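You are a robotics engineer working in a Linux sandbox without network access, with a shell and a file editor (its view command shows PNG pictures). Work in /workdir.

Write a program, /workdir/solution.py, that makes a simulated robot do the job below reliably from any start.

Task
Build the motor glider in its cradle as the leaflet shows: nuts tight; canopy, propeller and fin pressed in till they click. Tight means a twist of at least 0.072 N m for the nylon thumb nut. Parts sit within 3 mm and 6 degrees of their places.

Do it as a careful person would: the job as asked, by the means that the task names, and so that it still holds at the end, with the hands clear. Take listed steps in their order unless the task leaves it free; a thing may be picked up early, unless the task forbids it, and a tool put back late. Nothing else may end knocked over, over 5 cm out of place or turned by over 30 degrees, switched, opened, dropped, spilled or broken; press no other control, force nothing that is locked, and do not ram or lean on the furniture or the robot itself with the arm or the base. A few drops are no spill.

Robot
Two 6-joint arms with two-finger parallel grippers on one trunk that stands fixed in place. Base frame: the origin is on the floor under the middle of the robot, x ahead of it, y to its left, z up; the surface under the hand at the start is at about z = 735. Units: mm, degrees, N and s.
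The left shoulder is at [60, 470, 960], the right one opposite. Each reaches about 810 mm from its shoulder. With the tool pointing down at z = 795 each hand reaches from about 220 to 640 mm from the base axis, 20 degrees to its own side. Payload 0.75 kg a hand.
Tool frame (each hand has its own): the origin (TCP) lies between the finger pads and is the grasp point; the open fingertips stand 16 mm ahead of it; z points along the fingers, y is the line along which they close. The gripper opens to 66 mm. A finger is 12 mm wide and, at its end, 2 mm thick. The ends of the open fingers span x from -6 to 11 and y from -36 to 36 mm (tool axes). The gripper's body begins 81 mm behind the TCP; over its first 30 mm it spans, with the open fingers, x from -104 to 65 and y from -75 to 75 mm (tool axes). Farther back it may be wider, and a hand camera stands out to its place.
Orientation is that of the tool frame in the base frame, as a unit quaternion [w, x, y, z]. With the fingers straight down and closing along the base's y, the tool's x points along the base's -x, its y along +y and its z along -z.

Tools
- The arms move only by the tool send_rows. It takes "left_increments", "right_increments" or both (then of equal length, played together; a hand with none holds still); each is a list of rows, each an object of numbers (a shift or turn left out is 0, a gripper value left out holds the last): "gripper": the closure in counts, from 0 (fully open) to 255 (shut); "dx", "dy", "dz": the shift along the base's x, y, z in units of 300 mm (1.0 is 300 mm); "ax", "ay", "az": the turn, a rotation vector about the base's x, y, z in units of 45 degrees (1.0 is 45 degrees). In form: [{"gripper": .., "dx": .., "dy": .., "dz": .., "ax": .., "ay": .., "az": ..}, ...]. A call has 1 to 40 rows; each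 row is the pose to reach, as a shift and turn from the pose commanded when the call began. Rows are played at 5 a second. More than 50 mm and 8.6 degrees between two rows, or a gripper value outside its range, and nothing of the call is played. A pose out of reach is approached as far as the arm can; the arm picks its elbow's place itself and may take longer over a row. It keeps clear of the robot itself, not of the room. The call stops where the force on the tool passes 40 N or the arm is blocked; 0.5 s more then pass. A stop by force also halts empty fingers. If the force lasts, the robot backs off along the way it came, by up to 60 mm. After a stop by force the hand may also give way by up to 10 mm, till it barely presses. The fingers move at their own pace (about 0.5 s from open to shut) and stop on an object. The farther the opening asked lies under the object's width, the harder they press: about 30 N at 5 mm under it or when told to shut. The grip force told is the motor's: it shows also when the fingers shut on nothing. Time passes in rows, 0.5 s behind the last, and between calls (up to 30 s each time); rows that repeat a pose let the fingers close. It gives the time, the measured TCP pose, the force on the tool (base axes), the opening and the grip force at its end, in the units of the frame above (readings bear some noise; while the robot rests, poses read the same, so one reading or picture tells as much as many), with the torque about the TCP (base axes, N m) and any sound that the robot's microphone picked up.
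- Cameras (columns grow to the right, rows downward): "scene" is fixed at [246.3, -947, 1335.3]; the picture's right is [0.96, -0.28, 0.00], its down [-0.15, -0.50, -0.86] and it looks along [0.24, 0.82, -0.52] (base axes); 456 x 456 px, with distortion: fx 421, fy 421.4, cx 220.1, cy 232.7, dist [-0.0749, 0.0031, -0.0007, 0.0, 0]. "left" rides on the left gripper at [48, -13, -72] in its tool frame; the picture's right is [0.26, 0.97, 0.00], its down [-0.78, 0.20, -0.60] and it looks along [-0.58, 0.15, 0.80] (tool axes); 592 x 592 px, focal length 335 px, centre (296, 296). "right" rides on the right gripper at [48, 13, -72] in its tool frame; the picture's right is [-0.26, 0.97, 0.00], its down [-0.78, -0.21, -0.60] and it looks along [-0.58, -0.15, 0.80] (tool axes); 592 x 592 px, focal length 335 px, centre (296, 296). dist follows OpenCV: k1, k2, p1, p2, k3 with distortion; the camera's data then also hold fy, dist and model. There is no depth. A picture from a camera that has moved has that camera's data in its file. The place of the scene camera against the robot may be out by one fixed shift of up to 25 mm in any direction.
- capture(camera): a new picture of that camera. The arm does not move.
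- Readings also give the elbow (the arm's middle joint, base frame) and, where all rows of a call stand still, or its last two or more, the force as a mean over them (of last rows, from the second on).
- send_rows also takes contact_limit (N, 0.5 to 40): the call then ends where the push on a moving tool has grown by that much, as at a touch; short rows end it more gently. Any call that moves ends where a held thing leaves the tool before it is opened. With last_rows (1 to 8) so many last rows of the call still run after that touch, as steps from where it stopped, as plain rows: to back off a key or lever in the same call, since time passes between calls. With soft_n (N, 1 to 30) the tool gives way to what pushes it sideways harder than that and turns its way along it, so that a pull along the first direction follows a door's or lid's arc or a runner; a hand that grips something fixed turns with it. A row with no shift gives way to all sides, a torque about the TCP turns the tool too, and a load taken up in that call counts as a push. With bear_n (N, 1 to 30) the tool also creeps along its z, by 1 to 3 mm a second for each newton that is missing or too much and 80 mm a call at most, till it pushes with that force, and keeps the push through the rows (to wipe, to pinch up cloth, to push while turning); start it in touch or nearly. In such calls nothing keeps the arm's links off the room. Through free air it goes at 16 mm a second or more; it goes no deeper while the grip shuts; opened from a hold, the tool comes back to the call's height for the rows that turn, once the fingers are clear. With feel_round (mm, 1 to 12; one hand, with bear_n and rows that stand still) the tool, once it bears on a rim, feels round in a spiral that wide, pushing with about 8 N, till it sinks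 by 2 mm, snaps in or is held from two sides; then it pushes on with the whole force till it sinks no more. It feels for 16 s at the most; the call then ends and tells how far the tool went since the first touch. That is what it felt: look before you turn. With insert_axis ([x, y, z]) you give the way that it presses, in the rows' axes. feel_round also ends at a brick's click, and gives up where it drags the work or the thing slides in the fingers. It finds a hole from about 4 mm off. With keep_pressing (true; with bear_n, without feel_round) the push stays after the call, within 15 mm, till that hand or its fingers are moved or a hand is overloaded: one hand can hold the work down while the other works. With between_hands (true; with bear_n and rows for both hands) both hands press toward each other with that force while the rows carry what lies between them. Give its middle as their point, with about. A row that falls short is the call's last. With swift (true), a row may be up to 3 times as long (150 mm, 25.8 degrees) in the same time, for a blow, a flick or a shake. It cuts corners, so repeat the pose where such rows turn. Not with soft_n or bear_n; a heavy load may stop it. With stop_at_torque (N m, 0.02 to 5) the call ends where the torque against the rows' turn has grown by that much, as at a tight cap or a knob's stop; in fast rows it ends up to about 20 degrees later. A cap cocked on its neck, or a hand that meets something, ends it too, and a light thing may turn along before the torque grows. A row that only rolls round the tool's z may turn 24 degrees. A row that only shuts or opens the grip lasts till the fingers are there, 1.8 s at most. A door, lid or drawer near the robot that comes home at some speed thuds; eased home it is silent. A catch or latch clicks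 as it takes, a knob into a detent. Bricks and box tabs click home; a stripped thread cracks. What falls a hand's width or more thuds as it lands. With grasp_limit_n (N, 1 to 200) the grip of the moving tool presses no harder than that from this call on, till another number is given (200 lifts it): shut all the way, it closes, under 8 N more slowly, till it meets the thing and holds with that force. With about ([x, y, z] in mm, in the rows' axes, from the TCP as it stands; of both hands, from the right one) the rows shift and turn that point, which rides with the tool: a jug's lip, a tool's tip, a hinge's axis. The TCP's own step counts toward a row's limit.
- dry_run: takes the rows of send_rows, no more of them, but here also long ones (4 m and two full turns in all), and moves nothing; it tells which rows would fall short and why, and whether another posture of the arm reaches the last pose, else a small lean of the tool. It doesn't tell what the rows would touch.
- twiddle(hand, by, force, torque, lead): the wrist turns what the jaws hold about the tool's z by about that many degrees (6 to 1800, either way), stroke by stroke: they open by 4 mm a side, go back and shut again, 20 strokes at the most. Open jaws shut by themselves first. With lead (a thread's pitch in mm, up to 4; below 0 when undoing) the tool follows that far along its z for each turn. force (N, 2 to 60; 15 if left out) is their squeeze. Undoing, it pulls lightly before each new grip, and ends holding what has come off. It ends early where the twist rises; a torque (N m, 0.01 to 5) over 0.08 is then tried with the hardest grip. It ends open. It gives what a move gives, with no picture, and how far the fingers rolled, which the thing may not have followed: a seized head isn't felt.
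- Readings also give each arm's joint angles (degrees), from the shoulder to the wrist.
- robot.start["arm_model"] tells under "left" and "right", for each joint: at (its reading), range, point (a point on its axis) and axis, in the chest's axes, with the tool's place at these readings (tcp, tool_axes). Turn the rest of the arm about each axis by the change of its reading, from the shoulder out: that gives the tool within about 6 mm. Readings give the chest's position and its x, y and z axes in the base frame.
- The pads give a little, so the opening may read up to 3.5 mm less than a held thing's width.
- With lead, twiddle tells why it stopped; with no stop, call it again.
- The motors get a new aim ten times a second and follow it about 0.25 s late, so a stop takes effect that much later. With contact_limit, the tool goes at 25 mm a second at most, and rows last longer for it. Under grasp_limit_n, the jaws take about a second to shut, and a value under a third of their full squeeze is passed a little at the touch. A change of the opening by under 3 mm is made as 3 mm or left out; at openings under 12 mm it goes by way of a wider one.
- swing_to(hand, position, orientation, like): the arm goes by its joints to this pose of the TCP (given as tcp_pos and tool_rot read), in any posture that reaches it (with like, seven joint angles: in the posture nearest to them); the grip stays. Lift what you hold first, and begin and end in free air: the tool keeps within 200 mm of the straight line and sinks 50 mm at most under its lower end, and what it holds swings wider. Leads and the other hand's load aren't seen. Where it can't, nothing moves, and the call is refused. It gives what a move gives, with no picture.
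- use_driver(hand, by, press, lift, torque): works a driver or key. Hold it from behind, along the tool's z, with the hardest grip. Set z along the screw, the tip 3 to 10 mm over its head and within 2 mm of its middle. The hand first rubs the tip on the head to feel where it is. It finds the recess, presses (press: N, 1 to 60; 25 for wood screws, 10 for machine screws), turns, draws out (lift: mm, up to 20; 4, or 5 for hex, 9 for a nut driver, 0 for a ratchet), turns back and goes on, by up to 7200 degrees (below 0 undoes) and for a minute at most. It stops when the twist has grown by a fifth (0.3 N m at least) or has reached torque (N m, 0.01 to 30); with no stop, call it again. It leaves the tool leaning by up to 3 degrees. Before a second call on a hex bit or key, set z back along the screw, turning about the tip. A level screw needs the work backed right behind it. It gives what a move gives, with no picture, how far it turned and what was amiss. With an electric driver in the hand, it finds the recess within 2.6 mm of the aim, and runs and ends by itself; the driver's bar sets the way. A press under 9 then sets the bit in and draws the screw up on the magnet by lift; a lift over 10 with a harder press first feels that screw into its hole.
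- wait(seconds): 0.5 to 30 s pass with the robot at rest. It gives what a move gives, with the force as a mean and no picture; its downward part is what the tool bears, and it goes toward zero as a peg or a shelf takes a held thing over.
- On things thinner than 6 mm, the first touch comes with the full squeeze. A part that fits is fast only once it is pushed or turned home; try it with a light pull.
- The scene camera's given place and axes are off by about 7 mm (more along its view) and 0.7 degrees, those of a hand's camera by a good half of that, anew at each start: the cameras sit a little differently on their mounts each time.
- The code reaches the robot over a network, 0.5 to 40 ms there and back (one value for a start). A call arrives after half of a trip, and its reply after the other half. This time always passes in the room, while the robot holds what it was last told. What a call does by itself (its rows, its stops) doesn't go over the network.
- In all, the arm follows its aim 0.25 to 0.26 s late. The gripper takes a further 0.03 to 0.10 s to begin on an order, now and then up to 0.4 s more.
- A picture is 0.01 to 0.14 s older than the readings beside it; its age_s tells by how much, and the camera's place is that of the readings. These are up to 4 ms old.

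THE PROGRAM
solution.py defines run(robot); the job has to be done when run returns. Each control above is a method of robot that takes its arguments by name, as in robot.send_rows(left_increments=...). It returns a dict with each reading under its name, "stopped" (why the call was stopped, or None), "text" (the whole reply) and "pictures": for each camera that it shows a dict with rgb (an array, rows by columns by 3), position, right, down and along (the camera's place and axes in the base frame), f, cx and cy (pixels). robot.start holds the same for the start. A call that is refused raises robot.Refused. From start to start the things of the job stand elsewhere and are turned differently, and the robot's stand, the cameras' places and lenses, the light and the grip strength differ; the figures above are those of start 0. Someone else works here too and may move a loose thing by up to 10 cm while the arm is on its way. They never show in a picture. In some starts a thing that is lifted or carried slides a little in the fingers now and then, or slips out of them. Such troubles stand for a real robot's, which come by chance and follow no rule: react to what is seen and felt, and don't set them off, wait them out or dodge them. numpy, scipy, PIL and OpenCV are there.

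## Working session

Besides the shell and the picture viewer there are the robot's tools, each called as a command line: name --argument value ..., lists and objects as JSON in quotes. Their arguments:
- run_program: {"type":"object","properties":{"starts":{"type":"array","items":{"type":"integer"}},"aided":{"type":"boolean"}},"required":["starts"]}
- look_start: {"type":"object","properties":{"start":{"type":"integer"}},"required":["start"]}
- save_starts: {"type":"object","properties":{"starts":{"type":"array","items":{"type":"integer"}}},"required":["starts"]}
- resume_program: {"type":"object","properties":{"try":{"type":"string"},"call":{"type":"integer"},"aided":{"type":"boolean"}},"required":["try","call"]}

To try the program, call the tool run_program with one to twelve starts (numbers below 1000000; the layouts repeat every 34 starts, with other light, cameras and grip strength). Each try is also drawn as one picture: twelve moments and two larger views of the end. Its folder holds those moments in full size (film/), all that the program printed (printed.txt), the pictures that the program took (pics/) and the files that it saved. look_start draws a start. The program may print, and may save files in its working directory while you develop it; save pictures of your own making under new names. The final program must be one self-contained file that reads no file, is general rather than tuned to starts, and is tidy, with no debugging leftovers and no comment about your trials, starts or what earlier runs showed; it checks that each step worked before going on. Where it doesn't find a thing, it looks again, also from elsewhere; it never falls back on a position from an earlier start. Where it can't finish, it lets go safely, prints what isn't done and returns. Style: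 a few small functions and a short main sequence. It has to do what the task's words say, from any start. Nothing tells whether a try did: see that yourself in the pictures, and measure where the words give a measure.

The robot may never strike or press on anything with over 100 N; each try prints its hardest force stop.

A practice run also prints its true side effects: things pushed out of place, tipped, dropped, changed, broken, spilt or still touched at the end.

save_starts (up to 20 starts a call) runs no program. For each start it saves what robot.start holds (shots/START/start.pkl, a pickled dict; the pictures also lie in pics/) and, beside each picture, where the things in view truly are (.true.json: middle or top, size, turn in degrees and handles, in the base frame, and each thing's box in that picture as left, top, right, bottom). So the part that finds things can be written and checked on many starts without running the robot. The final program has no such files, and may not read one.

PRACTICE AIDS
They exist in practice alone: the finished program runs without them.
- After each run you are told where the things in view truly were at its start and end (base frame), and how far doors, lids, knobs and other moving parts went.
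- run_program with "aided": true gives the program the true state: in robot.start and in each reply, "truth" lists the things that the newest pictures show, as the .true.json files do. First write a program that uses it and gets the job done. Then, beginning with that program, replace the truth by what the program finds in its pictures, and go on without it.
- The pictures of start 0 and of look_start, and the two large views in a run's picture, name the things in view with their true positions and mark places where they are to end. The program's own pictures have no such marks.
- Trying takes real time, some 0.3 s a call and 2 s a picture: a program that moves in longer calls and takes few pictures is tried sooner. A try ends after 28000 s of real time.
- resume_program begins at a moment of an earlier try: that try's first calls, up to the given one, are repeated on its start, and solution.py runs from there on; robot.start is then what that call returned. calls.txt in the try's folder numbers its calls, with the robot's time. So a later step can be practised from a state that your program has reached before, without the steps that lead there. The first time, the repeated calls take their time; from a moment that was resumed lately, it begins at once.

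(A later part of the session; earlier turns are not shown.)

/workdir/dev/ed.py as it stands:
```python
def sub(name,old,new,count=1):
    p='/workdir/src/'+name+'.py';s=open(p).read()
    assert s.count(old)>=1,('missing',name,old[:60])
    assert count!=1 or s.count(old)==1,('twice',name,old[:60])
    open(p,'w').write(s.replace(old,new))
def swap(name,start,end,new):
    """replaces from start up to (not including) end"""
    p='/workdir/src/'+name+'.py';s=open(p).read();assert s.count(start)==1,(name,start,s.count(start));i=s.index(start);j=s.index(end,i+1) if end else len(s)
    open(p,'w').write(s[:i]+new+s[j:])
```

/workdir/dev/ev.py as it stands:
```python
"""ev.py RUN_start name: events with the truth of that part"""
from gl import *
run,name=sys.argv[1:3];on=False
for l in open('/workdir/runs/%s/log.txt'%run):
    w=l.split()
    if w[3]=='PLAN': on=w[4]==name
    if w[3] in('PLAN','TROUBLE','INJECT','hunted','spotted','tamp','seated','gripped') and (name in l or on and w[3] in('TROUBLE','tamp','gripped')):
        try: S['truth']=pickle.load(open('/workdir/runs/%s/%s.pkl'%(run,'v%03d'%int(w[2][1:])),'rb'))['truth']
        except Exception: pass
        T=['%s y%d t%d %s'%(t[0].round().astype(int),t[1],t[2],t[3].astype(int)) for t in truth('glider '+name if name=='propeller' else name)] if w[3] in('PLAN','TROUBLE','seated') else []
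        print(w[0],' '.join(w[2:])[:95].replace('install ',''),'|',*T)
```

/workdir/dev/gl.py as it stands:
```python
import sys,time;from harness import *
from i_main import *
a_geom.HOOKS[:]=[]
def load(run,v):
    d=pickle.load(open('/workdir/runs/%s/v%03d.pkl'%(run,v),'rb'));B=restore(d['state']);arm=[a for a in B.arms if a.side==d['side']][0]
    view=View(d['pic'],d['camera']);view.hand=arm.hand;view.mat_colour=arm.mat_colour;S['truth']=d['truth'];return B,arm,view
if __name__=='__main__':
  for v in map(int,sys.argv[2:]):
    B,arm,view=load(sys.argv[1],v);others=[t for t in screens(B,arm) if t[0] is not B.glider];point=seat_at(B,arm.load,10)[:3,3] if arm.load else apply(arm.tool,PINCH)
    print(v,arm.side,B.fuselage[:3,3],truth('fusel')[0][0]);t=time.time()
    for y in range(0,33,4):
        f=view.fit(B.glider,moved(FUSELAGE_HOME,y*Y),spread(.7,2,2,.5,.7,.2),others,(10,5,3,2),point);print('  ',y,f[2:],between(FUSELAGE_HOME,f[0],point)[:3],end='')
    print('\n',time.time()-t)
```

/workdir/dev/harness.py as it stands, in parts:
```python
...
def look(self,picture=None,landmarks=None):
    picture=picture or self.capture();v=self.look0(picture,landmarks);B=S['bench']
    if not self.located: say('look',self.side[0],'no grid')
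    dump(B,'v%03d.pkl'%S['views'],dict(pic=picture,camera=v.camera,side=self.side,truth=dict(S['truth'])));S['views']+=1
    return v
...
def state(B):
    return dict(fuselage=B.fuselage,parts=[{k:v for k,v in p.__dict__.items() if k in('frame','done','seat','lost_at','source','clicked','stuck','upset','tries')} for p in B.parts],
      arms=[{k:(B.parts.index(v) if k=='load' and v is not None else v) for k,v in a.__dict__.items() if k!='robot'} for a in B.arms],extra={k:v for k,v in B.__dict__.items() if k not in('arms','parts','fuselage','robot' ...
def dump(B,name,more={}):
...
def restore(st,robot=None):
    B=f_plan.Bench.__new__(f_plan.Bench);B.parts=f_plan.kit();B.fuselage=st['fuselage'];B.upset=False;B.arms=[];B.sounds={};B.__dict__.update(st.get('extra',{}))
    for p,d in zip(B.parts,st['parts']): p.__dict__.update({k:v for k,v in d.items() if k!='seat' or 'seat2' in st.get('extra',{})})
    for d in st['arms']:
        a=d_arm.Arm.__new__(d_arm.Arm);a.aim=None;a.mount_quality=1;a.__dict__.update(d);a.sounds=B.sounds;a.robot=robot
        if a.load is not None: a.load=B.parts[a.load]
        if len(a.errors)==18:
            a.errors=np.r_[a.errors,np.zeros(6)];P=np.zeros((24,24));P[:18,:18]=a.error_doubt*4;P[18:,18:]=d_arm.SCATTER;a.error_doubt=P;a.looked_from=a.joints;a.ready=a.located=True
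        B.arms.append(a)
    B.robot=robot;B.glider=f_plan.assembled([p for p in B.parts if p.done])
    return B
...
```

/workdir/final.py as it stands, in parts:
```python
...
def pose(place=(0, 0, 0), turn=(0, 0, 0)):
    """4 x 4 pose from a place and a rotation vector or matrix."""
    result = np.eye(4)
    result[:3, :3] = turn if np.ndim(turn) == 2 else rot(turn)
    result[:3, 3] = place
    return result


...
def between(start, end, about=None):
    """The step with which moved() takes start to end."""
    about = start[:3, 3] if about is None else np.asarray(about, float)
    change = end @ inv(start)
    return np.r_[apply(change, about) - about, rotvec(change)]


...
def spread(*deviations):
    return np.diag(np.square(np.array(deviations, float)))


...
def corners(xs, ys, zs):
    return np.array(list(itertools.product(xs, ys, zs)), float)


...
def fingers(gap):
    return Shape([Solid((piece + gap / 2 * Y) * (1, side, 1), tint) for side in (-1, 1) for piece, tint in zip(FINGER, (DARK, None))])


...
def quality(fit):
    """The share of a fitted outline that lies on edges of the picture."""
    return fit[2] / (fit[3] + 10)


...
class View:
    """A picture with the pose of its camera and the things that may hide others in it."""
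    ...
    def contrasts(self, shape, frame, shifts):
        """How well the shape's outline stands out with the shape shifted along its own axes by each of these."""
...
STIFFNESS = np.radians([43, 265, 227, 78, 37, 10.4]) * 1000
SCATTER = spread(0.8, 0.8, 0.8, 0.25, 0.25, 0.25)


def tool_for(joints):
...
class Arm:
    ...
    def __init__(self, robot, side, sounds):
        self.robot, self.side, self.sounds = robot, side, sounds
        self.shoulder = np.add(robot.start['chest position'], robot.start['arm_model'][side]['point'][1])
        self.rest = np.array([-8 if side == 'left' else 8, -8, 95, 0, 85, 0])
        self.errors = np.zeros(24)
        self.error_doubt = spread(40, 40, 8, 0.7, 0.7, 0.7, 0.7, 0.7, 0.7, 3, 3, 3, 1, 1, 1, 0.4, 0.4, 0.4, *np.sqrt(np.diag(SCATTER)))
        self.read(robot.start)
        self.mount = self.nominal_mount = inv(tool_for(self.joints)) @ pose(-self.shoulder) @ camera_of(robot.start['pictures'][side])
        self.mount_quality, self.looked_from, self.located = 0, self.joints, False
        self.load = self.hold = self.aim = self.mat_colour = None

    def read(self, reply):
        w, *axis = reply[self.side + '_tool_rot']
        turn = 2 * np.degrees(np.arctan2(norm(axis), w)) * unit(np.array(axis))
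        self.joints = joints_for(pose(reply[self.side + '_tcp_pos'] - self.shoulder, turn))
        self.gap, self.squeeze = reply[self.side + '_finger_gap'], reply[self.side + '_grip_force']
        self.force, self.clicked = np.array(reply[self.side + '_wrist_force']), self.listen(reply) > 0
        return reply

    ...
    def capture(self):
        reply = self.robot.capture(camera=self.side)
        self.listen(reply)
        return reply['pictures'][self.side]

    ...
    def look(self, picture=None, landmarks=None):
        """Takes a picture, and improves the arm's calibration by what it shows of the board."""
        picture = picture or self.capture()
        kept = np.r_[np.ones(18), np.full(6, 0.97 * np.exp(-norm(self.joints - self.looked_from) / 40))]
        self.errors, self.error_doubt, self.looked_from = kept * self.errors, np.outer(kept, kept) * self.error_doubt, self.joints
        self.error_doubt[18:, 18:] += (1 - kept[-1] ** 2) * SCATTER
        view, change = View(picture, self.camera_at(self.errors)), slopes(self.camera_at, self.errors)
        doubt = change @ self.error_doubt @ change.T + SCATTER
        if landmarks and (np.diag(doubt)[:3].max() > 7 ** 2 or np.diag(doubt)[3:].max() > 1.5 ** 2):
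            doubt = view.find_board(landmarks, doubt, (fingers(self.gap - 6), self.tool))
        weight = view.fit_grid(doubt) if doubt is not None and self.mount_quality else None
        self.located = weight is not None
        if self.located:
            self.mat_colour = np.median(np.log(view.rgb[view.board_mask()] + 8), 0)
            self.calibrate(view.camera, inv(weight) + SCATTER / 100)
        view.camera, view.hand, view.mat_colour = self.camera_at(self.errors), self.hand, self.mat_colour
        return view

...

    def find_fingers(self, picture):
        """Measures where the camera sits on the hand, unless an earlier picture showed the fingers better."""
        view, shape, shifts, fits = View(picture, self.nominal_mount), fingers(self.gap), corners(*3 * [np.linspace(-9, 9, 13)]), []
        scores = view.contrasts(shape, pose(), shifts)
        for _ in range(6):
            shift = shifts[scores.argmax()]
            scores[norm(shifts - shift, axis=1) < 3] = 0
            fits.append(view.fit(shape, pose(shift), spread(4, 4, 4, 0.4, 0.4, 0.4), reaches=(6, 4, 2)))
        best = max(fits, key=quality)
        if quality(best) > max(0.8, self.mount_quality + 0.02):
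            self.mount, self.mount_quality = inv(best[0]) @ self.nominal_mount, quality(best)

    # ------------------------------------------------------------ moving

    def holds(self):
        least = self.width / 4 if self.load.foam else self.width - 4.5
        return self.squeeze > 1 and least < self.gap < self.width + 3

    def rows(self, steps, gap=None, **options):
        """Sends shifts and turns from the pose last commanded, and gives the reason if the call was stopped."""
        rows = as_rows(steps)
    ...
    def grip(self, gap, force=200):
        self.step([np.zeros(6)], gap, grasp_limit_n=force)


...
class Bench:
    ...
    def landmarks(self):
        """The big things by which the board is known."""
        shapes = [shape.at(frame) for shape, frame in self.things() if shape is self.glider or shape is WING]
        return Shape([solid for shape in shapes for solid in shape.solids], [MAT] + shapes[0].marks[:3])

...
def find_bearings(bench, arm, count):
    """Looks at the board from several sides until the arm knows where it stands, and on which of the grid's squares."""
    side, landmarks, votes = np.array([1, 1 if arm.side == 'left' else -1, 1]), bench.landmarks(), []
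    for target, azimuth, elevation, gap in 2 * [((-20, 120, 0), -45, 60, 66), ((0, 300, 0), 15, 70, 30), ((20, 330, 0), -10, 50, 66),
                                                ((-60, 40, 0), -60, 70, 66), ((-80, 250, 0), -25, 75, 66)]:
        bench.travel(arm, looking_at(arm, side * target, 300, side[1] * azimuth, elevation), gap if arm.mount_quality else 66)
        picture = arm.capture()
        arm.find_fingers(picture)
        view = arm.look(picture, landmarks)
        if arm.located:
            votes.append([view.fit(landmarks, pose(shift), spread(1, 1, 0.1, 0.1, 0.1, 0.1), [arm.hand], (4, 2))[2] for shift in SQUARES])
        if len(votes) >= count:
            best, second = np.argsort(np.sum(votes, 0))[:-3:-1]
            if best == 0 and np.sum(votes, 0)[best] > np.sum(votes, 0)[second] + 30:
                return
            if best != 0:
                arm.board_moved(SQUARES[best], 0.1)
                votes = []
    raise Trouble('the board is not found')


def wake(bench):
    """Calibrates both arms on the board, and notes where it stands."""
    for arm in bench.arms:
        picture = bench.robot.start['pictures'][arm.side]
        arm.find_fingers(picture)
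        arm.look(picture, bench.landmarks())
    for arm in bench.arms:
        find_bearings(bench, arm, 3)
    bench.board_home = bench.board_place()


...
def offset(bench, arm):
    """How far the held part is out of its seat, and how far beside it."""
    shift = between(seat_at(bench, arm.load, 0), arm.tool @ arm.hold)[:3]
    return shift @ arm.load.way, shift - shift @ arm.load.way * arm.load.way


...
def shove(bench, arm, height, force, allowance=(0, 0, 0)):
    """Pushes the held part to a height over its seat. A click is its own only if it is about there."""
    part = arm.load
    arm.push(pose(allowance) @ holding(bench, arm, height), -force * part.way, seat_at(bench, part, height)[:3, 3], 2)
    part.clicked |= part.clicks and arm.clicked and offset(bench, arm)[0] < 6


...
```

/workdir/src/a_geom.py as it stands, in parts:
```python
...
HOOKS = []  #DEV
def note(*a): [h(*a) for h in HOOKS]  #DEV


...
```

run_program --starts '[247,243,260,266]' --aided true

```text
start 247: the program ran to its end; ended at 1704 s after 585 calls; force stops 0; side effects: none; picture: runs/052_start247/film.png
truly, at the start (base frame, mm): slim battery middle [597.0, 455.0, 743.0], turned -17.0 degrees; glider receiver middle [696.0, 355.0, 757.0], turned -113.0 degrees; tail servo middle [462.0, -399.0, 760.0], turned 143.0 degrees; tail servo middle [490.0, -442.0, 760.0], turned -14.0 degrees; glider wing middle [440.0, -20.0, 769.0], turned 0.0 degrees; glider tailplane middle [575.0, -304.0, 759.0], turned -90.0 degrees; glider canopy middle [593.0, 262.0, 759.0], turned -83.0 degrees; nylon thumb nut middle [664.0, 77.0, 753.0], turned -147.0 degrees; glider fin middle [655.0, -408.0, 789.0], turned -90.0 degrees; glider propeller middle [557.0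, 361.0, 768.0], turned -180.0 degrees; glider fuselage middle [570.0, -24.0, 815.0], turned -90.0 degrees; blue project board middle [555.0, -20.0, 771.0], turned -90.0 degrees
truly, at the end (base frame, mm): tail servo middle [421.0, -57.0, 814.0], turned -90.0 degrees; tail servo middle [422.0, -25.0, 814.0], turned -90.0 degrees; glider wing middle [295.0, 16.0, 769.0], turned 0.0 degrees; glider tailplane middle [462.0, -217.0, 783.0], turned -72.0 degrees; glider canopy middle [422.0, 137.0, 823.0], turned -90.0 degrees; nylon thumb nut middle [519.0, 113.0, 753.0], turned -147.0 degrees; nylon thumb nut middle [486.0, -28.0, 753.0], turned -79.0 degrees; glider fin middle [498.0, -238.0, 757.0], turned -167.0 degrees; glider propeller middle [422.0, 225.0, 803.0], turned 180.0 degrees; glider fuselage middle [422.0, 11.0, 815.0], turned -90.0 degrees; blue project board middle [407.0, 15.0, 771.0], turned -90.0 degrees; carbon arm middle [299.0, 684.0, 952.0], turned 3.0 degrees
install: stopped in row 7 (right hand): the held thing left the tool; the commanded pose is now the measured one
install: the fin is not seen in its seat
install: not found: fin
recheck: the tailplane is not seen in its seat
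install: stopped in row 1 (right hand): the held thing left the tool; the commanded pose is now the measured one
install: the tailplane is not seen in its seat
install: not found: tailplane
STOPPED ['tailplane', 'fin', 'wing', 'nut', 'nut']
cpu 658 real 2581 sim 1704

start 243: the program ran to its end; ended at 1701 s after 657 calls; force stops 0; side effects: gl nut0 is still touched; picture: runs/052_start243/film.png
truly, at the start (base frame, mm): slim battery middle [544.0, 440.0, 753.0], turned 118.0 degrees; glider receiver middle [746.0, 358.0, 757.0], turned -102.0 degrees; tail servo middle [530.0, -357.0, 760.0], turned -171.0 degrees; tail servo middle [425.0, -465.0, 760.0], turned 89.0 degrees; glider wing middle [440.0, -20.0, 769.0], turned 0.0 degrees; glider tailplane middle [575.0, -304.0, 759.0], turned -90.0 degrees; glider canopy middle [606.0, 279.0, 759.0], turned 92.0 degrees; glider fin middle [655.0, -408.0, 789.0], turned -90.0 degrees; glider propeller middle [557.0, 361.0, 768.0], turned -180.0 degrees; glider fuselage middle [570.0, -24.0, 815.0], turned -90.0 degrees; blue project board middle [555.0, -20.0, 771.0], turned -90.0 degrees
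truly, at the end (base frame, mm): tail servo middle [435.0, -55.0, 813.0], turned -88.0 degrees; tail servo middle [436.0, -87.0, 814.0], turned -88.0 degrees; glider wing middle [432.0, 13.0, 834.0], turned -88.0 degrees; glider tailplane middle [439.0, -192.0, 813.0], turned -89.0 degrees; glider canopy middle [428.0, 106.0, 822.0], turned 91.0 degrees; nylon thumb nut middle [432.0, -11.0, 839.0], turned 30.0 degrees; nylon thumb nut middle [430.0, 33.0, 840.0], turned -24.0 degrees; glider fin middle [438.0, -196.0, 842.0], turned -89.0 degrees; glider propeller middle [426.0, 194.0, 802.0], turned -178.0 degrees; glider fuselage middle [433.0, -20.0, 814.0], turned -88.0 degrees; blue project board middle [419.0, -20.0, 771.0], turned -88.0 degrees
install: the battery was missed
install: the receiver does not sit right
install: the nut is not seen in its seat
STOPPED ['nut']
cpu 129 real 2997 sim 1701

start 260: the program ran to its end; ended at 379 s after 166 calls; force stops 0; side effects: none; picture: runs/052_start260/film.png
truly, at the start (base frame, mm): slim battery middle [548.0, 395.0, 757.0], turned -156.0 degrees; glider receiver middle [777.0, 498.0, 742.0], turned -86.0 degrees; tail servo middle [417.0, -211.0, 760.0], turned -173.0 degrees; tail servo middle [522.0, -347.0, 760.0], turned -63.0 degrees; glider wing middle [440.0, 80.0, 769.0], turned 0.0 degrees; glider tailplane middle [575.0, -204.0, 759.0], turned -90.0 degrees; glider canopy middle [627.0, 326.0, 759.0], turned 89.0 degrees; nylon thumb nut middle [723.0, 265.0, 753.0], turned -150.0 degrees; glider fin middle [655.0, -308.0, 789.0], turned -90.0 degrees; glider propeller middle [557.0, 461.0, 768.0], turned -180.0 degrees; glider fuselage middle [570.0, 76.0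, 815.0], turned -90.0 degrees; blue project board middle [555.0, 80.0, 771.0], turned -90.0 degrees
truly, at the end (base frame, mm): slim battery middle [548.0, 395.0, 757.0], turned -156.0 degrees; glider receiver middle [777.0, 498.0, 742.0], turned -86.0 degrees; tail servo middle [417.0, -211.0, 760.0], turned -173.0 degrees; tail servo middle [522.0, -347.0, 760.0], turned -63.0 degrees; glider wing middle [440.0, 80.0, 769.0], turned 0.0 degrees; glider tailplane middle [575.0, -205.0, 759.0], turned -90.0 degrees; glider canopy middle [627.0, 326.0, 759.0], turned 89.0 degrees; nylon thumb nut middle [723.0, 265.0, 753.0], turned -150.0 degrees; glider fin middle [655.0, -308.0, 789.0], turned -90.0 degrees; glider propeller middle [557.0, 461.0, 768.0], turned 180.0 degrees; carbon arm middle [299.0, 784.0, 952.0], turned 3.0 degrees; glider fuselage middle [570.0, 76.0, 815.0], turned -90.0 degrees
install: the hand does not get there
install: the hand does not get there
install: the hand does not get there
install: the hand does not get there
install: the hand does not get there
install: the hand does not get there
install: the hand does not get there
install: the hand does not get there
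install: the hand does not get there
install: the hand does not get there
install: the hand does not get there
install: the hand does not get there
Not done: battery, receiver, servo, servo, canopy, propeller, tailplane, fin, wing, nut, nut
cpu 35 real 443 sim 379

start 266: the program crashed; ended at 1292 s after 534 calls; force stops 0; side effects: none; picture: runs/052_start266/film.png
truly, at the start (base frame, mm): slim battery middle [437.0, 316.0, 757.0], turned -131.0 degrees; glider receiver middle [623.0, 295.0, 757.0], turned -96.0 degrees; tail servo middle [510.0, -198.0, 760.0], turned 75.0 degrees; tail servo middle [421.0, -413.0, 760.0], turned 25.0 degrees; glider wing middle [440.0, -20.0, 769.0], turned 0.0 degrees; glider tailplane middle [575.0, -304.0, 759.0], turned -90.0 degrees; glider canopy middle [601.0, 220.0, 759.0], turned 44.0 degrees; glider fin middle [655.0, -408.0, 789.0], turned -90.0 degrees; glider propeller middle [557.0, 361.0, 768.0], turned -180.0 degrees; glider fuselage middle [570.0, -24.0, 815.0], turned -90.0 degrees; blue project board middle [555.0, -20.0, 771.0], turned -90.0 degrees
truly, at the end (base frame, mm): tail servo middle [574.0, -84.0, 814.0], turned -88.0 degrees; tail servo middle [573.0, -52.0, 814.0], turned -88.0 degrees; glider wing middle [570.0, 14.0, 837.0], turned -88.0 degrees; glider tailplane middle [577.0, -189.0, 813.0], turned -88.0 degrees; glider canopy middle [567.0, 109.0, 823.0], turned -88.0 degrees; nylon thumb nut middle [569.0, 36.0, 842.0], turned -72.0 degrees; nylon thumb nut middle [571.0, -8.0, 842.0], turned 96.0 degrees; glider fin middle [577.0, -193.0, 842.0], turned -88.0 degrees; glider propeller middle [564.0, 197.0, 803.0], turned -178.0 degrees
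install: the receiver does not sit right
install: stopped in row 10 (right hand): the held thing left the tool; the commanded pose is now the measured one
Traceback (most recent call last):
  File "/workdir/dev/x14.py", line 6, in run
    try: i_main.run(R)
         ~~~~~~~~~~^^^
  File "/workdir/src/i_main.py", line 199, in run
    missing = [part.name for part in bench.parts if not part.done] + ['a click that has popped out'] * (bench.unsnapped() > 0)
                                                                     ~~~~~~~~~~~~~~~~~~~~~~~~~~~~~~~~^~~~~~~~~~~~~~~~~~~~~~~~~
TypeError: can't multiply sequence by non-int of type 'numpy.bool'
```

```bash
cd /workdir; cd dev; python - <<'EOF'
from ed import *
sub('h_job','part.clicked |= part.clicks and arm.clicked and offset(bench, arm)[0] < 6','part.clicked |= bool(part.clicks and arm.clicked and offset(bench, arm)[0] < 6)')
EOF
cd ..; W=150 dev/seg 052_start260 0 84 'label|spotted|squares|hunt' | tail -32
```

```text
19 v8 arrived [ 0.52 -0.03 -0.06 0.1 -0.09 0.11] [-1.8 1.8 0.3]
20 v8 handle left 0.00 [ 1.12 -1.04 0.28 0.17 -0.21 -0.36]
26 v9 arrived [ 1.35 1.51 -0.09 -0.27 -0.17 0.24] [-1.2 1.5 0.3]
27 v9 arrived [-0.45 -0.8 0.14 0.07 -0.1 0.25] [-2.5 1.7 0.9]
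28 v9 handle left 0.00 [ 0.42 -1.14 0.05 0.4 0.06 0. ]
34 v10 arrived [ 0.2 0.82 -0.35 0.08 0.09 0.41] [-2.6 1.8 0.9]
35 v10 handle left 0.00 [ 1.09 -0.35 -0.62 0.03 0.07 -0.1 ]
36 v10 CHECKPOINT pulled 36
42 v12 look l no grid
60 v21 CHECKPOINT found 60
60 v21 PLAN battery left 22 True 0.04 0.00 [ 15. 136. 54.]
62 v22 measure battery [(79, 80)] [-0.06 0. 0.05 0.17 0.08 -0.01]
65 v23 measure battery [(80, 105), (60, 105)] [ 0.01 0.06 -0.09 0.11 -0.03 -0.26]
66 v23 arrived [ 0.36 -0.11 6.05 -0.08 -0.09 0.12] [-5.8 0.1 11.3]
66 v23 TROUBLE install the hand does not get there
68 v23 PLAN battery left 23 True 0.32 0.00 [ 15. 136. 54.]
70 v24 measure battery [(82, 84)] [-0.04 -0.04 0.03 0.17 0.07 0.1 ]
73 v25 measure battery [(81, 104), (81, 104)] [ 0.01 0.05 -0.1 0.04 -0.04 -0.16]
74 v25 arrived [ 1.59 0.27 6.09 0.16 -0.44 -0.3 ] [-4.7 1.7 11.1]
74 v25 TROUBLE install the hand does not get there
76 v25 PLAN battery left 67 True 4.49 5.00 [ 15. 136. 54.]
79 v26 measure battery [(80, 80)] [ 0.1 -0.05 0. 0.05 0.05 0.17]
82 v27 measure battery [(103, 104)] [-0.03 -0.08 0.03 0.01 0.11 -0.12]
83 v27 arrived [ 1.08 -0.13 6.89 0.09 -0.42 0.08] [-7. 2.2 13.7]
83 v27 TROUBLE install the hand does not get there
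```

```bash
cd /workdir; head -32 runs/052_start260/log.txt | cut -c1-170; cd dev; python sv.py 052_start260 s370 0 2 3 8 2>&1 | tail -3
```

```text
0 0s v-1 fingers (249, 279) [ -5.71 4.23 -10.05 0.48 -0.26 1.18]
0 0s v-1 look l new [-40.73 -77. 19.54 -1.77 1. -2.57] res [ 0.17 -0.16 0.13 0.02 0.03 0. ]
0 0s v0 fingers (239, 242) [ 1.77 -0.51 1.54 -0.19 0.39 0.47]
0 0s v0 look r new [-34.94 -79.89 0.79 3.17 1.79 -2.31] res [ 0.05 -0.44 0.04 0.06 0.01 0.01]
3 8s v1 fingers (254, 280) [ -5.73 4.23 -10.16 0.46 -0.38 1.2 ]
3 8s v1 look l new [ 1.21 5.52 -0.65 -0.21 0.23 -0.2 ] res [ 0.01 0.05 -0. -0.01 0. -0. ]
3 8s v2 squares [312, 0, 6, 175, 150]
5 11s v2 fingers (183, 213) [-11.57 3.35 4.91 0.03 -0.31 -0.83]
5 11s v2 look l new [ 1.71 -2.51 -1.26 0.11 0.01 0.05] res [ 0.14 -0.3 -0.03 0.05 0.02 0. ]
5 11s v3 squares [273, 57, 73, 58, 42]
7 13s v3 fingers (253, 280) [ -5.72 4.26 -10.12 0.48 -0.45 1.27]
7 13s v3 look l new [-7.16 0.64 -0.34 0.28 0.13 -0.5 ] res [-0.45 0.19 -0.23 -0.04 -0.11 -0. ]
7 13s v4 squares [171, 63, 108, 44, 36]
9 17s v4 fingers (241, 242) [ 1.77 -0.51 1.56 -0.21 0.38 0.46]
9 17s v4 look r new [-1.56 -1.49 0.5 0.24 -0.13 -0. ] res [-0.03 -0.01 -0.01 0. -0.01 0. ]
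9 17s v5 squares [317, 8, 14, 147, 141]
11 20s v5 fingers (223, 224) [ 1.65 -0.54 1.88 -0.21 0.32 0.34]
11 20s v5 look r new [-0.42 -1.11 0.46 0.36 -0.03 -0.1 ] res [-0.06 -0.15 -0.01 0.03 -0.01 -0. ]
11 20s v6 squares [207, 41, 53, 45, 59]
13 23s v6 fingers (240, 242) [ 1.78 -0.51 1.55 -0.2 0.41 0.47]
13 23s v6 look r new [ 0.29 -0.75 0.18 0.14 -0.02 0.14] res [ 0.02 -0.24 -0.01 0.05 0. 0.01]
13 23s v7 squares [194, 77, 125, 42, 43]
16 30s v7 look l new [29.81 -3.52 -6.2 -0.99 -0.11 -0.62] res [ 0.67 0.9 -0.52 -0.23 -0. -0.29]
17 33s v8 rehearsed [-2.1 -1.41 1.94 -0.34 -0.19 0.2 ]
18 37s v8 rehearsed [-0.08 -0.35 0.15 -0.35 0.07 0.19]
19 40s v8 arrived [ 0.52 -0.03 -0.06 0.1 -0.09 0.11] [-1.8 1.8 0.3]
20 41s v8 handle left 0.00 [ 1.12 -1.04 0.28 0.17 -0.21 -0.36]
23 44s v8 look l new [ 3.56 3.65 -0.62 -0.56 0.48 -0.51] res [ 0.77 1.06 0.31 -0.14 0.19 -0.26]
24 47s v9 rehearsed [-1.75 -2.94 9.72 -0.49 -0.22 -0.32]
25 50s v9 rehearsed [-0.48 -0.65 0.17 -0.1 -0.07 -0.05]
26 54s v9 arrived [ 1.35 1.51 -0.09 -0.27 -0.17 0.24] [-1.2 1.5 0.3]
27 58s v9 arrived [-0.45 -0.8 0.14 0.07 -0.1 0.25] [-2.5 1.7 0.9]
```

View /workdir/pics/m.png

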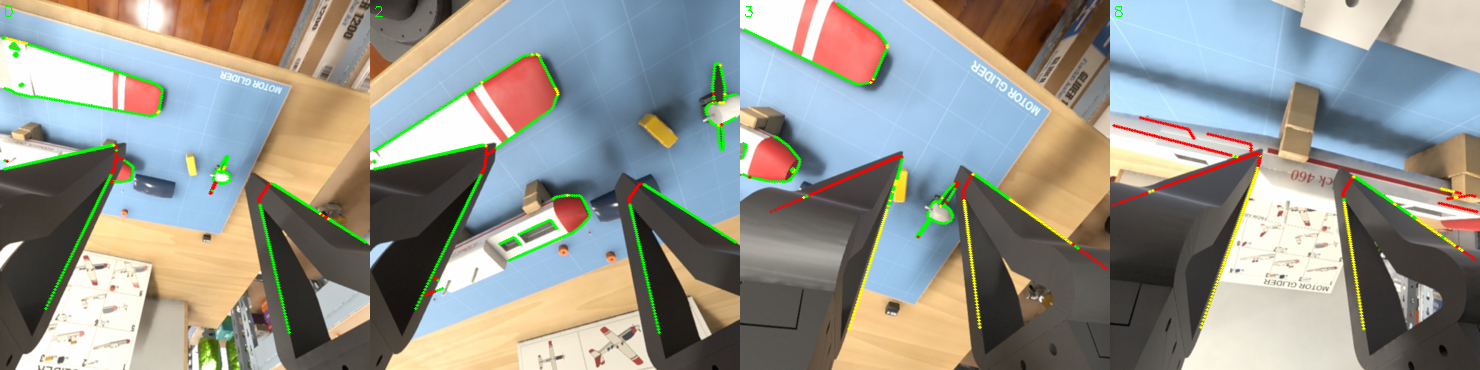

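```bash
cd /workdir/dev; cat > t3.py <<'EOF'
from gl import *
for v in (0,2,3,4):
    d=pickle.load(open('/workdir/runs/052_start260/v%03d.pkl'%v,'rb'));B,arm,_=load('052_start260',v)
    view,shape,shifts,fits=View(d['pic'],arm.nominal_mount),fingers(arm.gap),corners(*3*[np.linspace(-15,15,21)]),[]
    scores=view.contrasts(shape,pose(),shifts);print(v,arm.side,arm.gap)
    for _ in range(25):
        shift=shifts[scores.argmax()];s=scores.max();scores[norm(shifts-shift,axis=1)<3]=0
        f=view.fit(shape,pose(shift),spread(4,4,4,.4,.4,.4),reaches=(6,4,2));fits.append((quality(f),_,s,shift,f[2:],between(pose(),f[0])))
    seen=[]
    for f in sorted(fits,key=lambda f:-f[0]):
        if all(norm(f[5][:3]-s)>1 for s in seen) and len(seen)<4: seen.append(f[5][:3]);print('  ',*map(fmt,f))
EOF
python t3.py; cd ..; cat runs/04[68]_*/log.txt runs/05*/log.txt | grep " fingers " | awk '$1==0' | sed 's/[][(),]/ /g' | awk '{print $5/($6+10),$7,$8,$9}' | python -c "
import sys,numpy as np
a=np.loadtxt(sys.stdin);print(len(a),a.mean(0),a.std(0));print(a[np.argsort(a[:,0])[:8]].round(2));print(a[np.argsort(-abs(a[:,1:]).max(1))[:5]].round(2))"
```

```text
0 left 66.1
   0.90 0 0.47 [-13.5 4.5 10.5] (207, 219) [-13.18 4.57 8.74 0.12 -0.35 0.07]
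   0.86 4 0.39 [-6. 4.5 -9. ] (249, 279) [ -5.71 4.23 -10.05 0.48 -0.26 1.18]
   0.84 3 0.41 [-10.5 3. 1.5] (206, 236) [-11.09 1.62 2.62 -0.32 -0.26 -1.59]
   0.73 6 0.36 [-9. 6. -1.5] (193, 256) [-7.25 6.73 -4.66 0.27 0.31 2.07]
2 left 66.1
   0.88 0 0.44 [-13.5 4.5 9. ] (201, 219) [-13.22 4.56 8.74 0.09 -0.41 0.03]
   0.88 2 0.42 [ -6. 3. -10.5] (254, 280) [ -5.72 4.23 -10.17 0.46 -0.38 1.2 ]
   0.84 4 0.41 [-10.5 3. 3. ] (206, 236) [-11.12 1.57 2.6 -0.35 -0.33 -1.63]
   0.78 6 0.39 [-9. 6. -1.5] (207, 257) [-7.23 6.76 -5.13 0.33 0.01 2.26]
3 left 30.1
   0.89 4 0.42 [-12. 4.5 4.5] (184, 196) [-13.32 4.61 9. 0.04 -0.54 0.15]
   0.82 7 0.36 [-7.5 3. -4.5] (183, 213) [-11.57 3.35 4.91 0.03 -0.31 -0.83]
   0.63 8 0.35 [-6. 3. -7.5] (155, 235) [-9.23 3.4 -0.22 -0.03 -0.48 0.11]
   0.57 9 0.34 [ -3. 3. -13.5] (178, 301) [ -3.36 3.12 -11.42 -0.04 -0.48 0. ]
4 left 66.1
   0.93 0 0.49 [-12. 4.5 7.5] (213, 219) [-13.2 4.59 8.73 0.07 -0.45 0.08]
   0.87 3 0.45 [-10.5 3. 1.5] (214, 235) [-11.11 1.61 2.64 -0.42 -0.31 -1.63]
   0.87 4 0.40 [-6. 3. -9.] (253, 280) [ -5.72 4.26 -10.12 0.48 -0.45 1.27]
   0.77 5 0.39 [-9. 6. -1.5] (205, 256) [-7.2 6.83 -5.04 0.47 -0.04 2.35]
84 [ 0.9338247  -0.87630952  0.16690476  0.95880952] [0.03849408 3.59559743 2.63706952 4.1620363 ]
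[[  0.73  -1.88  -1.57  -6.18]
 [  0.78   0.6    2.91   8.15]
 [  0.8   -3.97  -1.24   2.25]
 [  0.82  -3.81  -4.97   4.42]
 [  0.86  -5.71   4.23 -10.05]
 [  0.89   4.21   0.9   -3.21]
 [  0.89   1.14   0.79   2.15]
 [  0.91   0.56   1.75  -3.73]]
[[  0.96  10.64   3.78  -9.03]
 [  0.92 -10.27  -2.1    3.81]
 [  0.93  -8.46   0.51  10.26]
 [  0.86  -5.71   4.23 -10.05]
 [  0.95   4.11  -4.71  -9.57]]
```

```bash
cd /workdir/dev; cat > e7.py <<'EOF'
from ed import *
swap('d_arm','    def find_fingers(self, picture):','    # ------------------------------------------------------------ moving','''    def find_fingers(self, picture):
        """Measures where the camera sits on the hand, from the fingers' outlines in this picture and the earlier ones."""
        view, shape, shifts = View(picture, self.nominal_mount), fingers(self.gap), corners(*3 * [np.linspace(-18, 18, 25)])
        scores, frames = view.contrasts(shape, pose(), shifts), [self.nominal_mount @ inv(self.mount)]
        self.finger_views.append((view, shape))
        for _ in range(10):
            shift = shifts[scores.argmax()]
            scores[norm(shifts - shift, axis=1) < 3] = 0
            frames.append(view.fit(shape, pose(shift), spread(4, 4, 4, 0.4, 0.4, 0.4), reaches=(6, 4, 2))[0])
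        ratings = np.mean([[quality(view.fit(shape, frame, spread(*6 * [0.05]), reaches=[2])) for frame in frames]
                           for view, shape in self.finger_views], 0)
        best = frames[ratings.argmax()]
        note('fingers', ratings[0], ratings.max(), between(pose(), best))  #DEV
        if ratings.max() > 0.7:
            if norm(between(frames[0], best)[:3]) > 2:
                self.error_doubt = ERROR_DOUBT.copy()
            self.mount, self.mounted = inv(best) @ self.nominal_mount, True

''')
sub('d_arm','''        self.errors = np.zeros(24)
        self.error_doubt = spread(40, 40, 8, 0.7, 0.7, 0.7, 0.7, 0.7, 0.7, 3, 3, 3, 1, 1, 1, 0.4, 0.4, 0.4, *np.sqrt(np.diag(SCATTER)))
''','''        self.errors, self.error_doubt = np.zeros(24), ERROR_DOUBT.copy()
''')
sub('d_arm','''SCATTER = spread(0.8, 0.8, 0.8, 0.25, 0.25, 0.25)
''','''SCATTER = spread(0.8, 0.8, 0.8, 0.25, 0.25, 0.25)
ERROR_DOUBT = spread(40, 40, 8, 0.7, 0.7, 0.7, 0.7, 0.7, 0.7, 3, 3, 3, 1, 1, 1, 0.4, 0.4, 0.4, *np.sqrt(np.diag(SCATTER)))
''')
sub('d_arm','self.mount_quality, self.looked_from, self.located = 0, self.joints, False','self.finger_views, self.looked_from, self.mounted, self.located = [], self.joints, False, False')
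sub('d_arm','doubt is not None and self.mount_quality else','doubt is not None and self.mounted else')
sub('g_find','''gap if arm.mount_quality else 66)
        picture = arm.capture()
        arm.find_fingers(picture)
''','''gap)
        picture = arm.capture()
        if len(arm.finger_views) < 5 or not arm.mounted:
            arm.find_fingers(picture)
''')
sub('g_find','''        picture = bench.robot.start['pictures'][arm.side]
        arm.find_fingers(picture)
        arm.look(picture, bench.landmarks())
''','''        for gap in (30, 66):
            arm.grip(gap)
            picture = arm.capture()
            arm.find_fingers(picture)
        arm.look(picture, bench.landmarks())
''')
EOF
python e7.py; sed -i "s/if k!='robot'} for a in B.arms/if k not in('robot','finger_views')} for a in B.arms/; s/a.mount_quality=1;/a.mounted=True;a.finger_views=5*[0];/" harness.py; cat > t3.py <<'EOF'
from gl import *
a_geom.HOOKS[:]=[lambda *a:print('  ',*map(fmt,a))]
for run,vs in (('052_start260',(3,0,2,4)),('052_start247',(3,0,2,4)),('052_start243',(6,1,5,7))):
  arm=None
  for v in vs:
    d=pickle.load(open('/workdir/runs/%s/v%03d.pkl'%(run,v),'rb'));B,a,_=load(run,v)
    if arm is None: arm=a;arm.finger_views=[];arm.mount=arm.nominal_mount
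    arm.gap=a.gap;t=time.time();arm.find_fingers(d['pic'])
  print(time.time()-t)
EOF
python t3.py; python ev.py 052_start247 fin | cut -c1-150;  python ev.py 052_start247 tailplane | cut -c1-150
```

```text
   fingers 0.02 0.89 [-13.33 4.61 9.03 0.04 -0.54 0.15]
   fingers 0.90 0.90 [-13.33 4.61 9.03 0.04 -0.54 0.15]
   fingers 0.89 0.89 [-13.33 4.61 9.03 0.04 -0.54 0.15]
   fingers 0.90 0.90 [-13.33 4.61 9.03 0.04 -0.54 0.15]
0.7506275177001953
   fingers 0.01 0.89 [-2.16 -2.24 3.34 -0.33 0.01 0.19]
   fingers 0.92 0.92 [-2.16 -2.23 3.2 -0.29 0.06 0.05]
   fingers 0.92 0.92 [-2.14 -2.23 3.25 -0.26 0.15 0.06]
   fingers 0.93 0.93 [-2.14 -2.23 3.25 -0.26 0.15 0.06]
0.8362259864807129
   fingers 0.03 0.95 [ 3.87 -4.82 -9.01 0.01 -0.24 -0.22]
   fingers 0.93 0.95 [ 4.11 -4.71 -9.57 0.05 -0.09 -0.03]
   fingers 0.95 0.95 [ 4.11 -4.71 -9.57 0.05 -0.09 -0.03]
   fingers 0.95 0.95 [ 4.13 -4.71 -9.57 0.04 -0.03 -0.04]
0.7054769992828369
271 v77 PLAN fin right 22 True 0.00 0.61 [ 14.74 -176.39 53.03] | [  93 -387   42] y0 t8 [ 0 84]
279 v79 gripped 2.90 32.70 5.00 [ 2.45 -3.5 -1.38] [4. 0.8 0.8] |
297 v84 seated fin (0, 159) (22, 169) [ 1.17 -0.03 -0.09 0.07 2.91 -1.54] | [  92 -254    8] y-78 t89 [ 0 16]
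300 v85 seated fin (8, 41) (10, 47) [ 0.33 -0.05 -0.05 0. 0.16 0.44] | [  92 -254    8] y-78 t89 [ 0 16]
302 v86 seated fin (2, 57) (3, 78) [-0.07 -0.05 -0.02 -0.06 0.01 0.11] | [  92 -254    8] y-78 t89 [ 0 16]
302 v86 TROUBLE the fin is not seen in its seat | [  92 -254    8] y-78 t89 [ 0 16]
391 v126 TROUBLE not found: fin | [  92 -254    8] y-78 t89 [ 0 16]
395 v128 TROUBLE recheck the tailplane is not seen in its seat | [  92 -254    8] y-78 t89 [ 0 16]
233 v68 PLAN tailplane right 6 True 0.00 0.00 [ 15. -176. 64.] | [  21 -284   12] y0 t0 [10 15]
241 v70 gripped 48.20 4.20 59.30 [ 1.8 -0.82 0.39] [-0.7 0.8 1. ] |
255 v74 seated tailplane (290, 318) (291, 319) [-0.15 -0.18 0. -0.03 -0.25 -0.49] | [  12 -177   66] y-1 t0 [64 69]
264 v76 tamp 4.00 [-0.37 -0.51 -0.53] [-0.3 -0.6 6.3] |
265 v76 tamp 6.50 [-0.56 -0.4 -0.73] [-0.1 0.8 9.3] |
266 v76 tamp 9.00 [-0.69 -0.57 -0.71] [ 0.8 -0.4 10.7] |
267 v76 tamp 11.50 [-0.75 -0.82 -1.85] [ 1.5 -1.7 12.7] |
393 v127 seated tailplane (4, 150) (20, 150) [ 1.72 0.41 5.15 -2.08 1.39 -2.73] | [  15 -175   66] y0 t0 [64 69]
395 v128 seated tailplane (3, 160) (6, 164) [ 0.02 -0.09 -0.03 -0. -0.14 0.22] | [  15 -175   66] y0 t0 [64 69]
395 v128 TROUBLE recheck the tailplane is not seen in its seat | [  15 -175   66] y0 t0 [64 69]
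399 v130 hunted tailplane 1.39 [ -33.2 -126.33 54.71] [-0.01 0.01 1. ] |
399 v130 PLAN tailplane right 6 True 0.49 0.61 [ 14.85 -176.4 64.02] | [  15 -175   66] y0 t0 [64 69]
406 v132 gripped 58.40 8.30 59.30 [ 1.03 -0.23 0.62] [-0.7 -0.9 3. ] |
409 v133 TROUBLE stopped in row 1 (right hand): the held thing left the tool; the commanded | [  15 -176   66] y0 t0 [64 69]
415 v135 hunted tailplane 1.34 [ -34.96 -127.18 65.85] [-0. 0.01 1. ] |
415 v135 PLAN tailplane right 6 True 0.43 0.61 [ 14.85 -176.4 64.02] | [  14 -176   66] y0 t0 [64 69]
423 v137 gripped 58.40 8.50 59.30 [ 1.27 -0.21 -0.68] [-1.6 -1. 1.8] |
436 v141 seated tailplane (14, 321) (17, 328) [ 0.26 0.04 0.12 -0.06 -0.68 0.34] | [  55 -232   36] y18 t65 [ 1 71]
438 v142 seated tailplane (6, 149) (21, 153) [ 0.61 0.69 3.01 -3.77 -5.98 -4.9 ] | [  55 -232   36] y18 t65 [ 1 71]
440 v143 seated tailplane (8, 155) (9, 154) [ 0.04 -0.09 -0.03 -0.04 -0.09 0.19] | [  55 -232   36] y18 t65 [ 1 71]
440 v143 TROUBLE the tailplane is not seen in its seat | [  55 -232   36] y18 t65 [ 1 71]
528 v183 TROUBLE not found: tailplane | [  55 -232   36] y18 t65 [ 1 71]
```

```bash
cd /workdir; W=135 dev/seg 052_start247 271 303 'zzz' | grep -v -E "^[0-9]+ v[0-9]+ (arrived|lift|CHECK)"; grep " look . new" runs/052_start247/log.txt | awk '{v=substr($3,2)+0; if(v>=76&&v<=92)print}' | cut -d' ' -f3,5- | cut -c1-100; cd dev; python sv.py 052_start247 s370 79 80 82 83 85 86 90 127
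```

```text
271 v77 glider [(159, 195)] [ 0.29 -0.4 0.21 0.04 0.6 -0.06]
271 v77 seated canopy (153, 162) (154, 162) [-0.36 0.41 0.35 -0.73 0.52 -0.33]
271 v77 PLAN fin right 22 True 0.00 0.61 [ 14.74 -176.39 53.03]
273 v78 measure fin [(29, 104), (73, 104)] [ -8.53 1.77 0.02 0.03 0.19 -13.29]
276 v79 measure fin [(27, 117), (45, 117)] [ 0.29 0.08 -0.01 -0.03 -0.01 0.14]
279 v79 gripped 2.90 32.70 5.00 [ 2.45 -3.5 -1.38] [4. 0.8 0.8]
280 v80 load fin [(102, 113)] [-0.93 -0.16 0.3 0.19 0.09 -3.68]
284 v81 load fin [(21, 130), (87, 121)] [-0.17 0.23 0.1 -0.36 -0.43 0.07]
284 v81 glider [(9, 346)] [-0.31 -0.52 0.01 -0. 0.01 0. ]
284 v81 offset 62.68 [-9.02 10.2 0. ] [ 1.78 -0.79 -0.09]
287 v82 load fin [(27, 130), (106, 126)] [-3.57 0.01 0.75 -0.9 -2.09 3.09]
287 v82 glider [(3, 339)] [ 0.02 -0.4 0. -0. -0. 0. ]
287 v82 offset 24.35 [-2.17 0.05 0. ] [-2.54 -2.04 -2.54]
288 v82 peck 1.63 [ 1.38 -0.43 0. ] [0.9 0.3 1.1]
289 v83 load fin [(93, 109)] [ 0.02 -0.04 -0.01 0.02 0.44 0.13]
289 v83 glider [(12, 336)] [ 0.89 -0.36 1.05 -0.01 -0.16 -0.09]
289 v83 offset 9.84 [0.55 1.78 0. ] [ 0.29 -0.95 -0.17]
290 v83 push 0.30 -0.86 [ 0.35 -0.65 0. ] [-0.1 0.1 0.7]
291 v83 push 2.80 -4.36 [-1.86 -1.85 0. ] [-0.3 -0.2 1.2]
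292 v83 push 5.30 -7.67 [-1.68 -2.65 0. ] [ 0.1 -0.9 0.3]
293 v83 push 7.80 -12.85 [-4.87 -4.67 0. ] [-2.7 -1.5 0.3]
297 v84 glider [(14, 333)] [ 1.24 -0.22 0.01 0. -0.41 -0.1 ]
297 v84 seated fin (0, 159) (22, 169) [ 1.17 -0.03 -0.09 0.07 2.91 -1.54]
300 v84 look r no grid
300 v85 glider [(22, 295)] [-0.31 -0.54 -0.04 -0.01 0.13 0.18]
300 v85 seated fin (8, 41) (10, 47) [ 0.33 -0.05 -0.05 0. 0.16 0.44]
302 v86 glider [(13, 184)] [ 0.82 -0.37 0.13 0. -1. -0. ]
302 v86 seated fin (2, 57) (3, 78) [-0.07 -0.05 -0.02 -0.06 0.01 0.11]
302 v86 TROUBLE install the fin is not seen in its seat
v76 l new [ 0.17 -0.04 -0.25 0.06 -0.06 -0.09] res [-0.01 -0.02 -0.04 0.01 -0.01 -0.01]
v77 r new [ 0.36 -0.03 0.11 0.06 0.01 0.05] res [ 0.03 -0.06 0. 0.02 0.01 -0. ]
v78 r new [-0.05 0.07 0.08 0.02 0.09 -0.06] res [ 0. 0. -0. 0. 0. -0.]
v79 r new [ 5.23 0.85 0.06 0.04 -0.13 0.38] res [ 0.19 0.02 -0.01 0. 0.01 0.02]
v80 r new [-23.08 12.32 0.11 0.66 0.42 1.29] res [-6.79 5.86 0.04 -1.06 -1.16 0.45]
v81 r new [-11.39 8.91 0.24 -1.14 -1.35 0.83] res [-2.93 3.14 -0.08 -0.67 -0.55 0.28]
v82 r new [-6.03 6.55 -1.06 -0.65 -0.42 0.43] res [-1.17 2.29 -0.34 -0.54 -0.22 0.1 ]
v83 r new [-4.82 4.39 -1.12 -0.58 -0.27 0.44] res [-0.99 0.91 -0.05 -0.18 -0.18 0.09]
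v85 r new [-19.15 12.84 -0. 0.08 -0. 1.21] res [-2.53 2.43 -1.15 -0.43 -0.43 0.06]
v86 r new [-3.94 3.32 -0.89 -0.48 -0.32 0.27] res [-1.62 1.32 -0.52 -0.23 -0.26 0.04]
v87 r new [-12.44 14.16 -0.45 0.1 0.16 1.1 ] res [-3.13 3.25 -0.16 -0.48 -0.54 -0. ]
v88 r new [-12.36 14.28 -2.12 -0.17 0.23 1.17] res [-2.9 1.51 0.84 -0.28 -0.52 -0.02]
v89 r new [-12.79 11.96 1.74 0.19 -0.03 0.48] res [-4. 1.29 0.25 -0.17 -0.7 -0.1 ]
v90 r new [-18.27 12.07 -0.15 -0.17 0.07 0.87] res [-1.2 0.21 -0.13 -0.02 -0.22 0.02]
v92 r new [-14.96 9.25 0.5 0.02 -0.51 0.87] res [-3.24 1.23 -1.73 -0.29 -0.48 0.13]
```

View /workdir/pics/m.png

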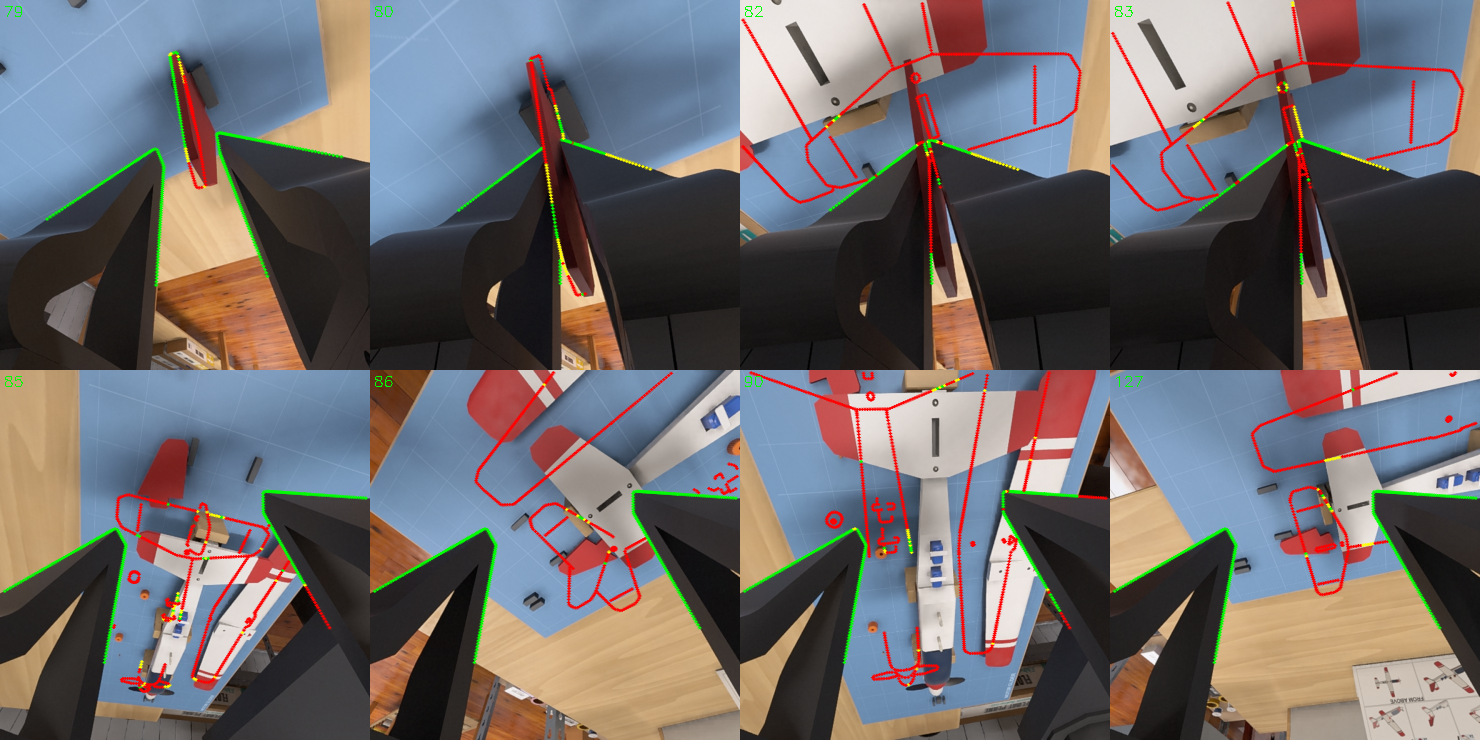

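```bash
cd /workdir/dev; cat > bt.py <<'EOF'
"""bt.py runs: board truth changes"""
import sys,glob,pickle,numpy as np
for d in sorted(sum([glob.glob('/workdir/runs/%s*'%r) for r in sys.argv[1:]],[])):
    last=None;out=[];L=open(d+'/log.txt').read().split('\n');strokes=[int(l.split()[2][1:]) for l in L if ' stroke ' in l]
    for f in sorted(glob.glob(d+'/v*.pkl')):
        v=int(f[-7:-4]);T=pickle.load(open(f,'rb'))['truth'].get('blue project board')
        if not T: continue
        p=np.r_[T[0]['centre'][:2],T[0]['yaw']]
        if last is not None and np.abs(p-last).max()>1.9 and not any(0<v-s<4 for s in strokes): out.append('v%d %s'%(v,(p-last).round(1)))
        last=p
    if out: print(d.split('/')[-1],*out[:8])
EOF
python bt.py 052 051 048 046; grep -E "^27[3-9] " ../runs/052_start247/log.txt | cut -c1-130; grep -E "^ *27[2-9]|^ *280" ../runs/052_start247/calls.txt | cut -c1-150
```

```text
046_start173 v132 [  0. -36.   0.] v133 [ -1. -33.   0.] v135 [ 0. -8.  0.]
046_start178 v73 [-6.  1.  0.]
046_start179 v78 [ 0. -2.  0.]
046_start182 v63 [-9.  1.  2.]
051_start212 v54 [ 2. -3.  0.]
052_start247 v80 [-4.  0. -1.] v81 [-18.  35.  -1.]
273 535s v77 look r new [ 0.36 -0.03 0.11 0.06 0.01 0.05] res [ 0.03 -0.06 0. 0.02 0.01 -0. ]
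273 535s v78 measure fin [(29, 104), (73, 104)] [ -8.53 1.77 0.02 0.03 0.19 -13.29]
274 539s v78 rehearsed [ 3.97 2.75 7.11 -0.74 0.18 -0.26]
275 543s v78 rehearsed [ 0.54 -0.44 0.16 0.15 -0.2 -0.34]
276 543s v78 look r new [-0.05 0.07 0.08 0.02 0.09 -0.06] res [ 0. 0. -0. 0. 0. -0.]
276 543s v79 measure fin [(27, 117), (45, 117)] [ 0.29 0.08 -0.01 -0.03 -0.01 0.14]
277 548s v79 arrived [-1.2 -0.86 -0.54 -0.52 0.24 -0.41] [0.6 0.4 0.4]
279 550s v79 gripped 2.90 32.70 5.00 [ 2.45 -3.5 -1.38] [4. 0.8 0.8]
272 535.2 s send_rows
273 535.2 s capture
274 539.3 s send_rows
275 543.3 s send_rows
276 543.3 s capture
277 548.0 s send_rows
278 548.9 s send_rows
279 549.8 s send_rows
280 549.8 s capture
```

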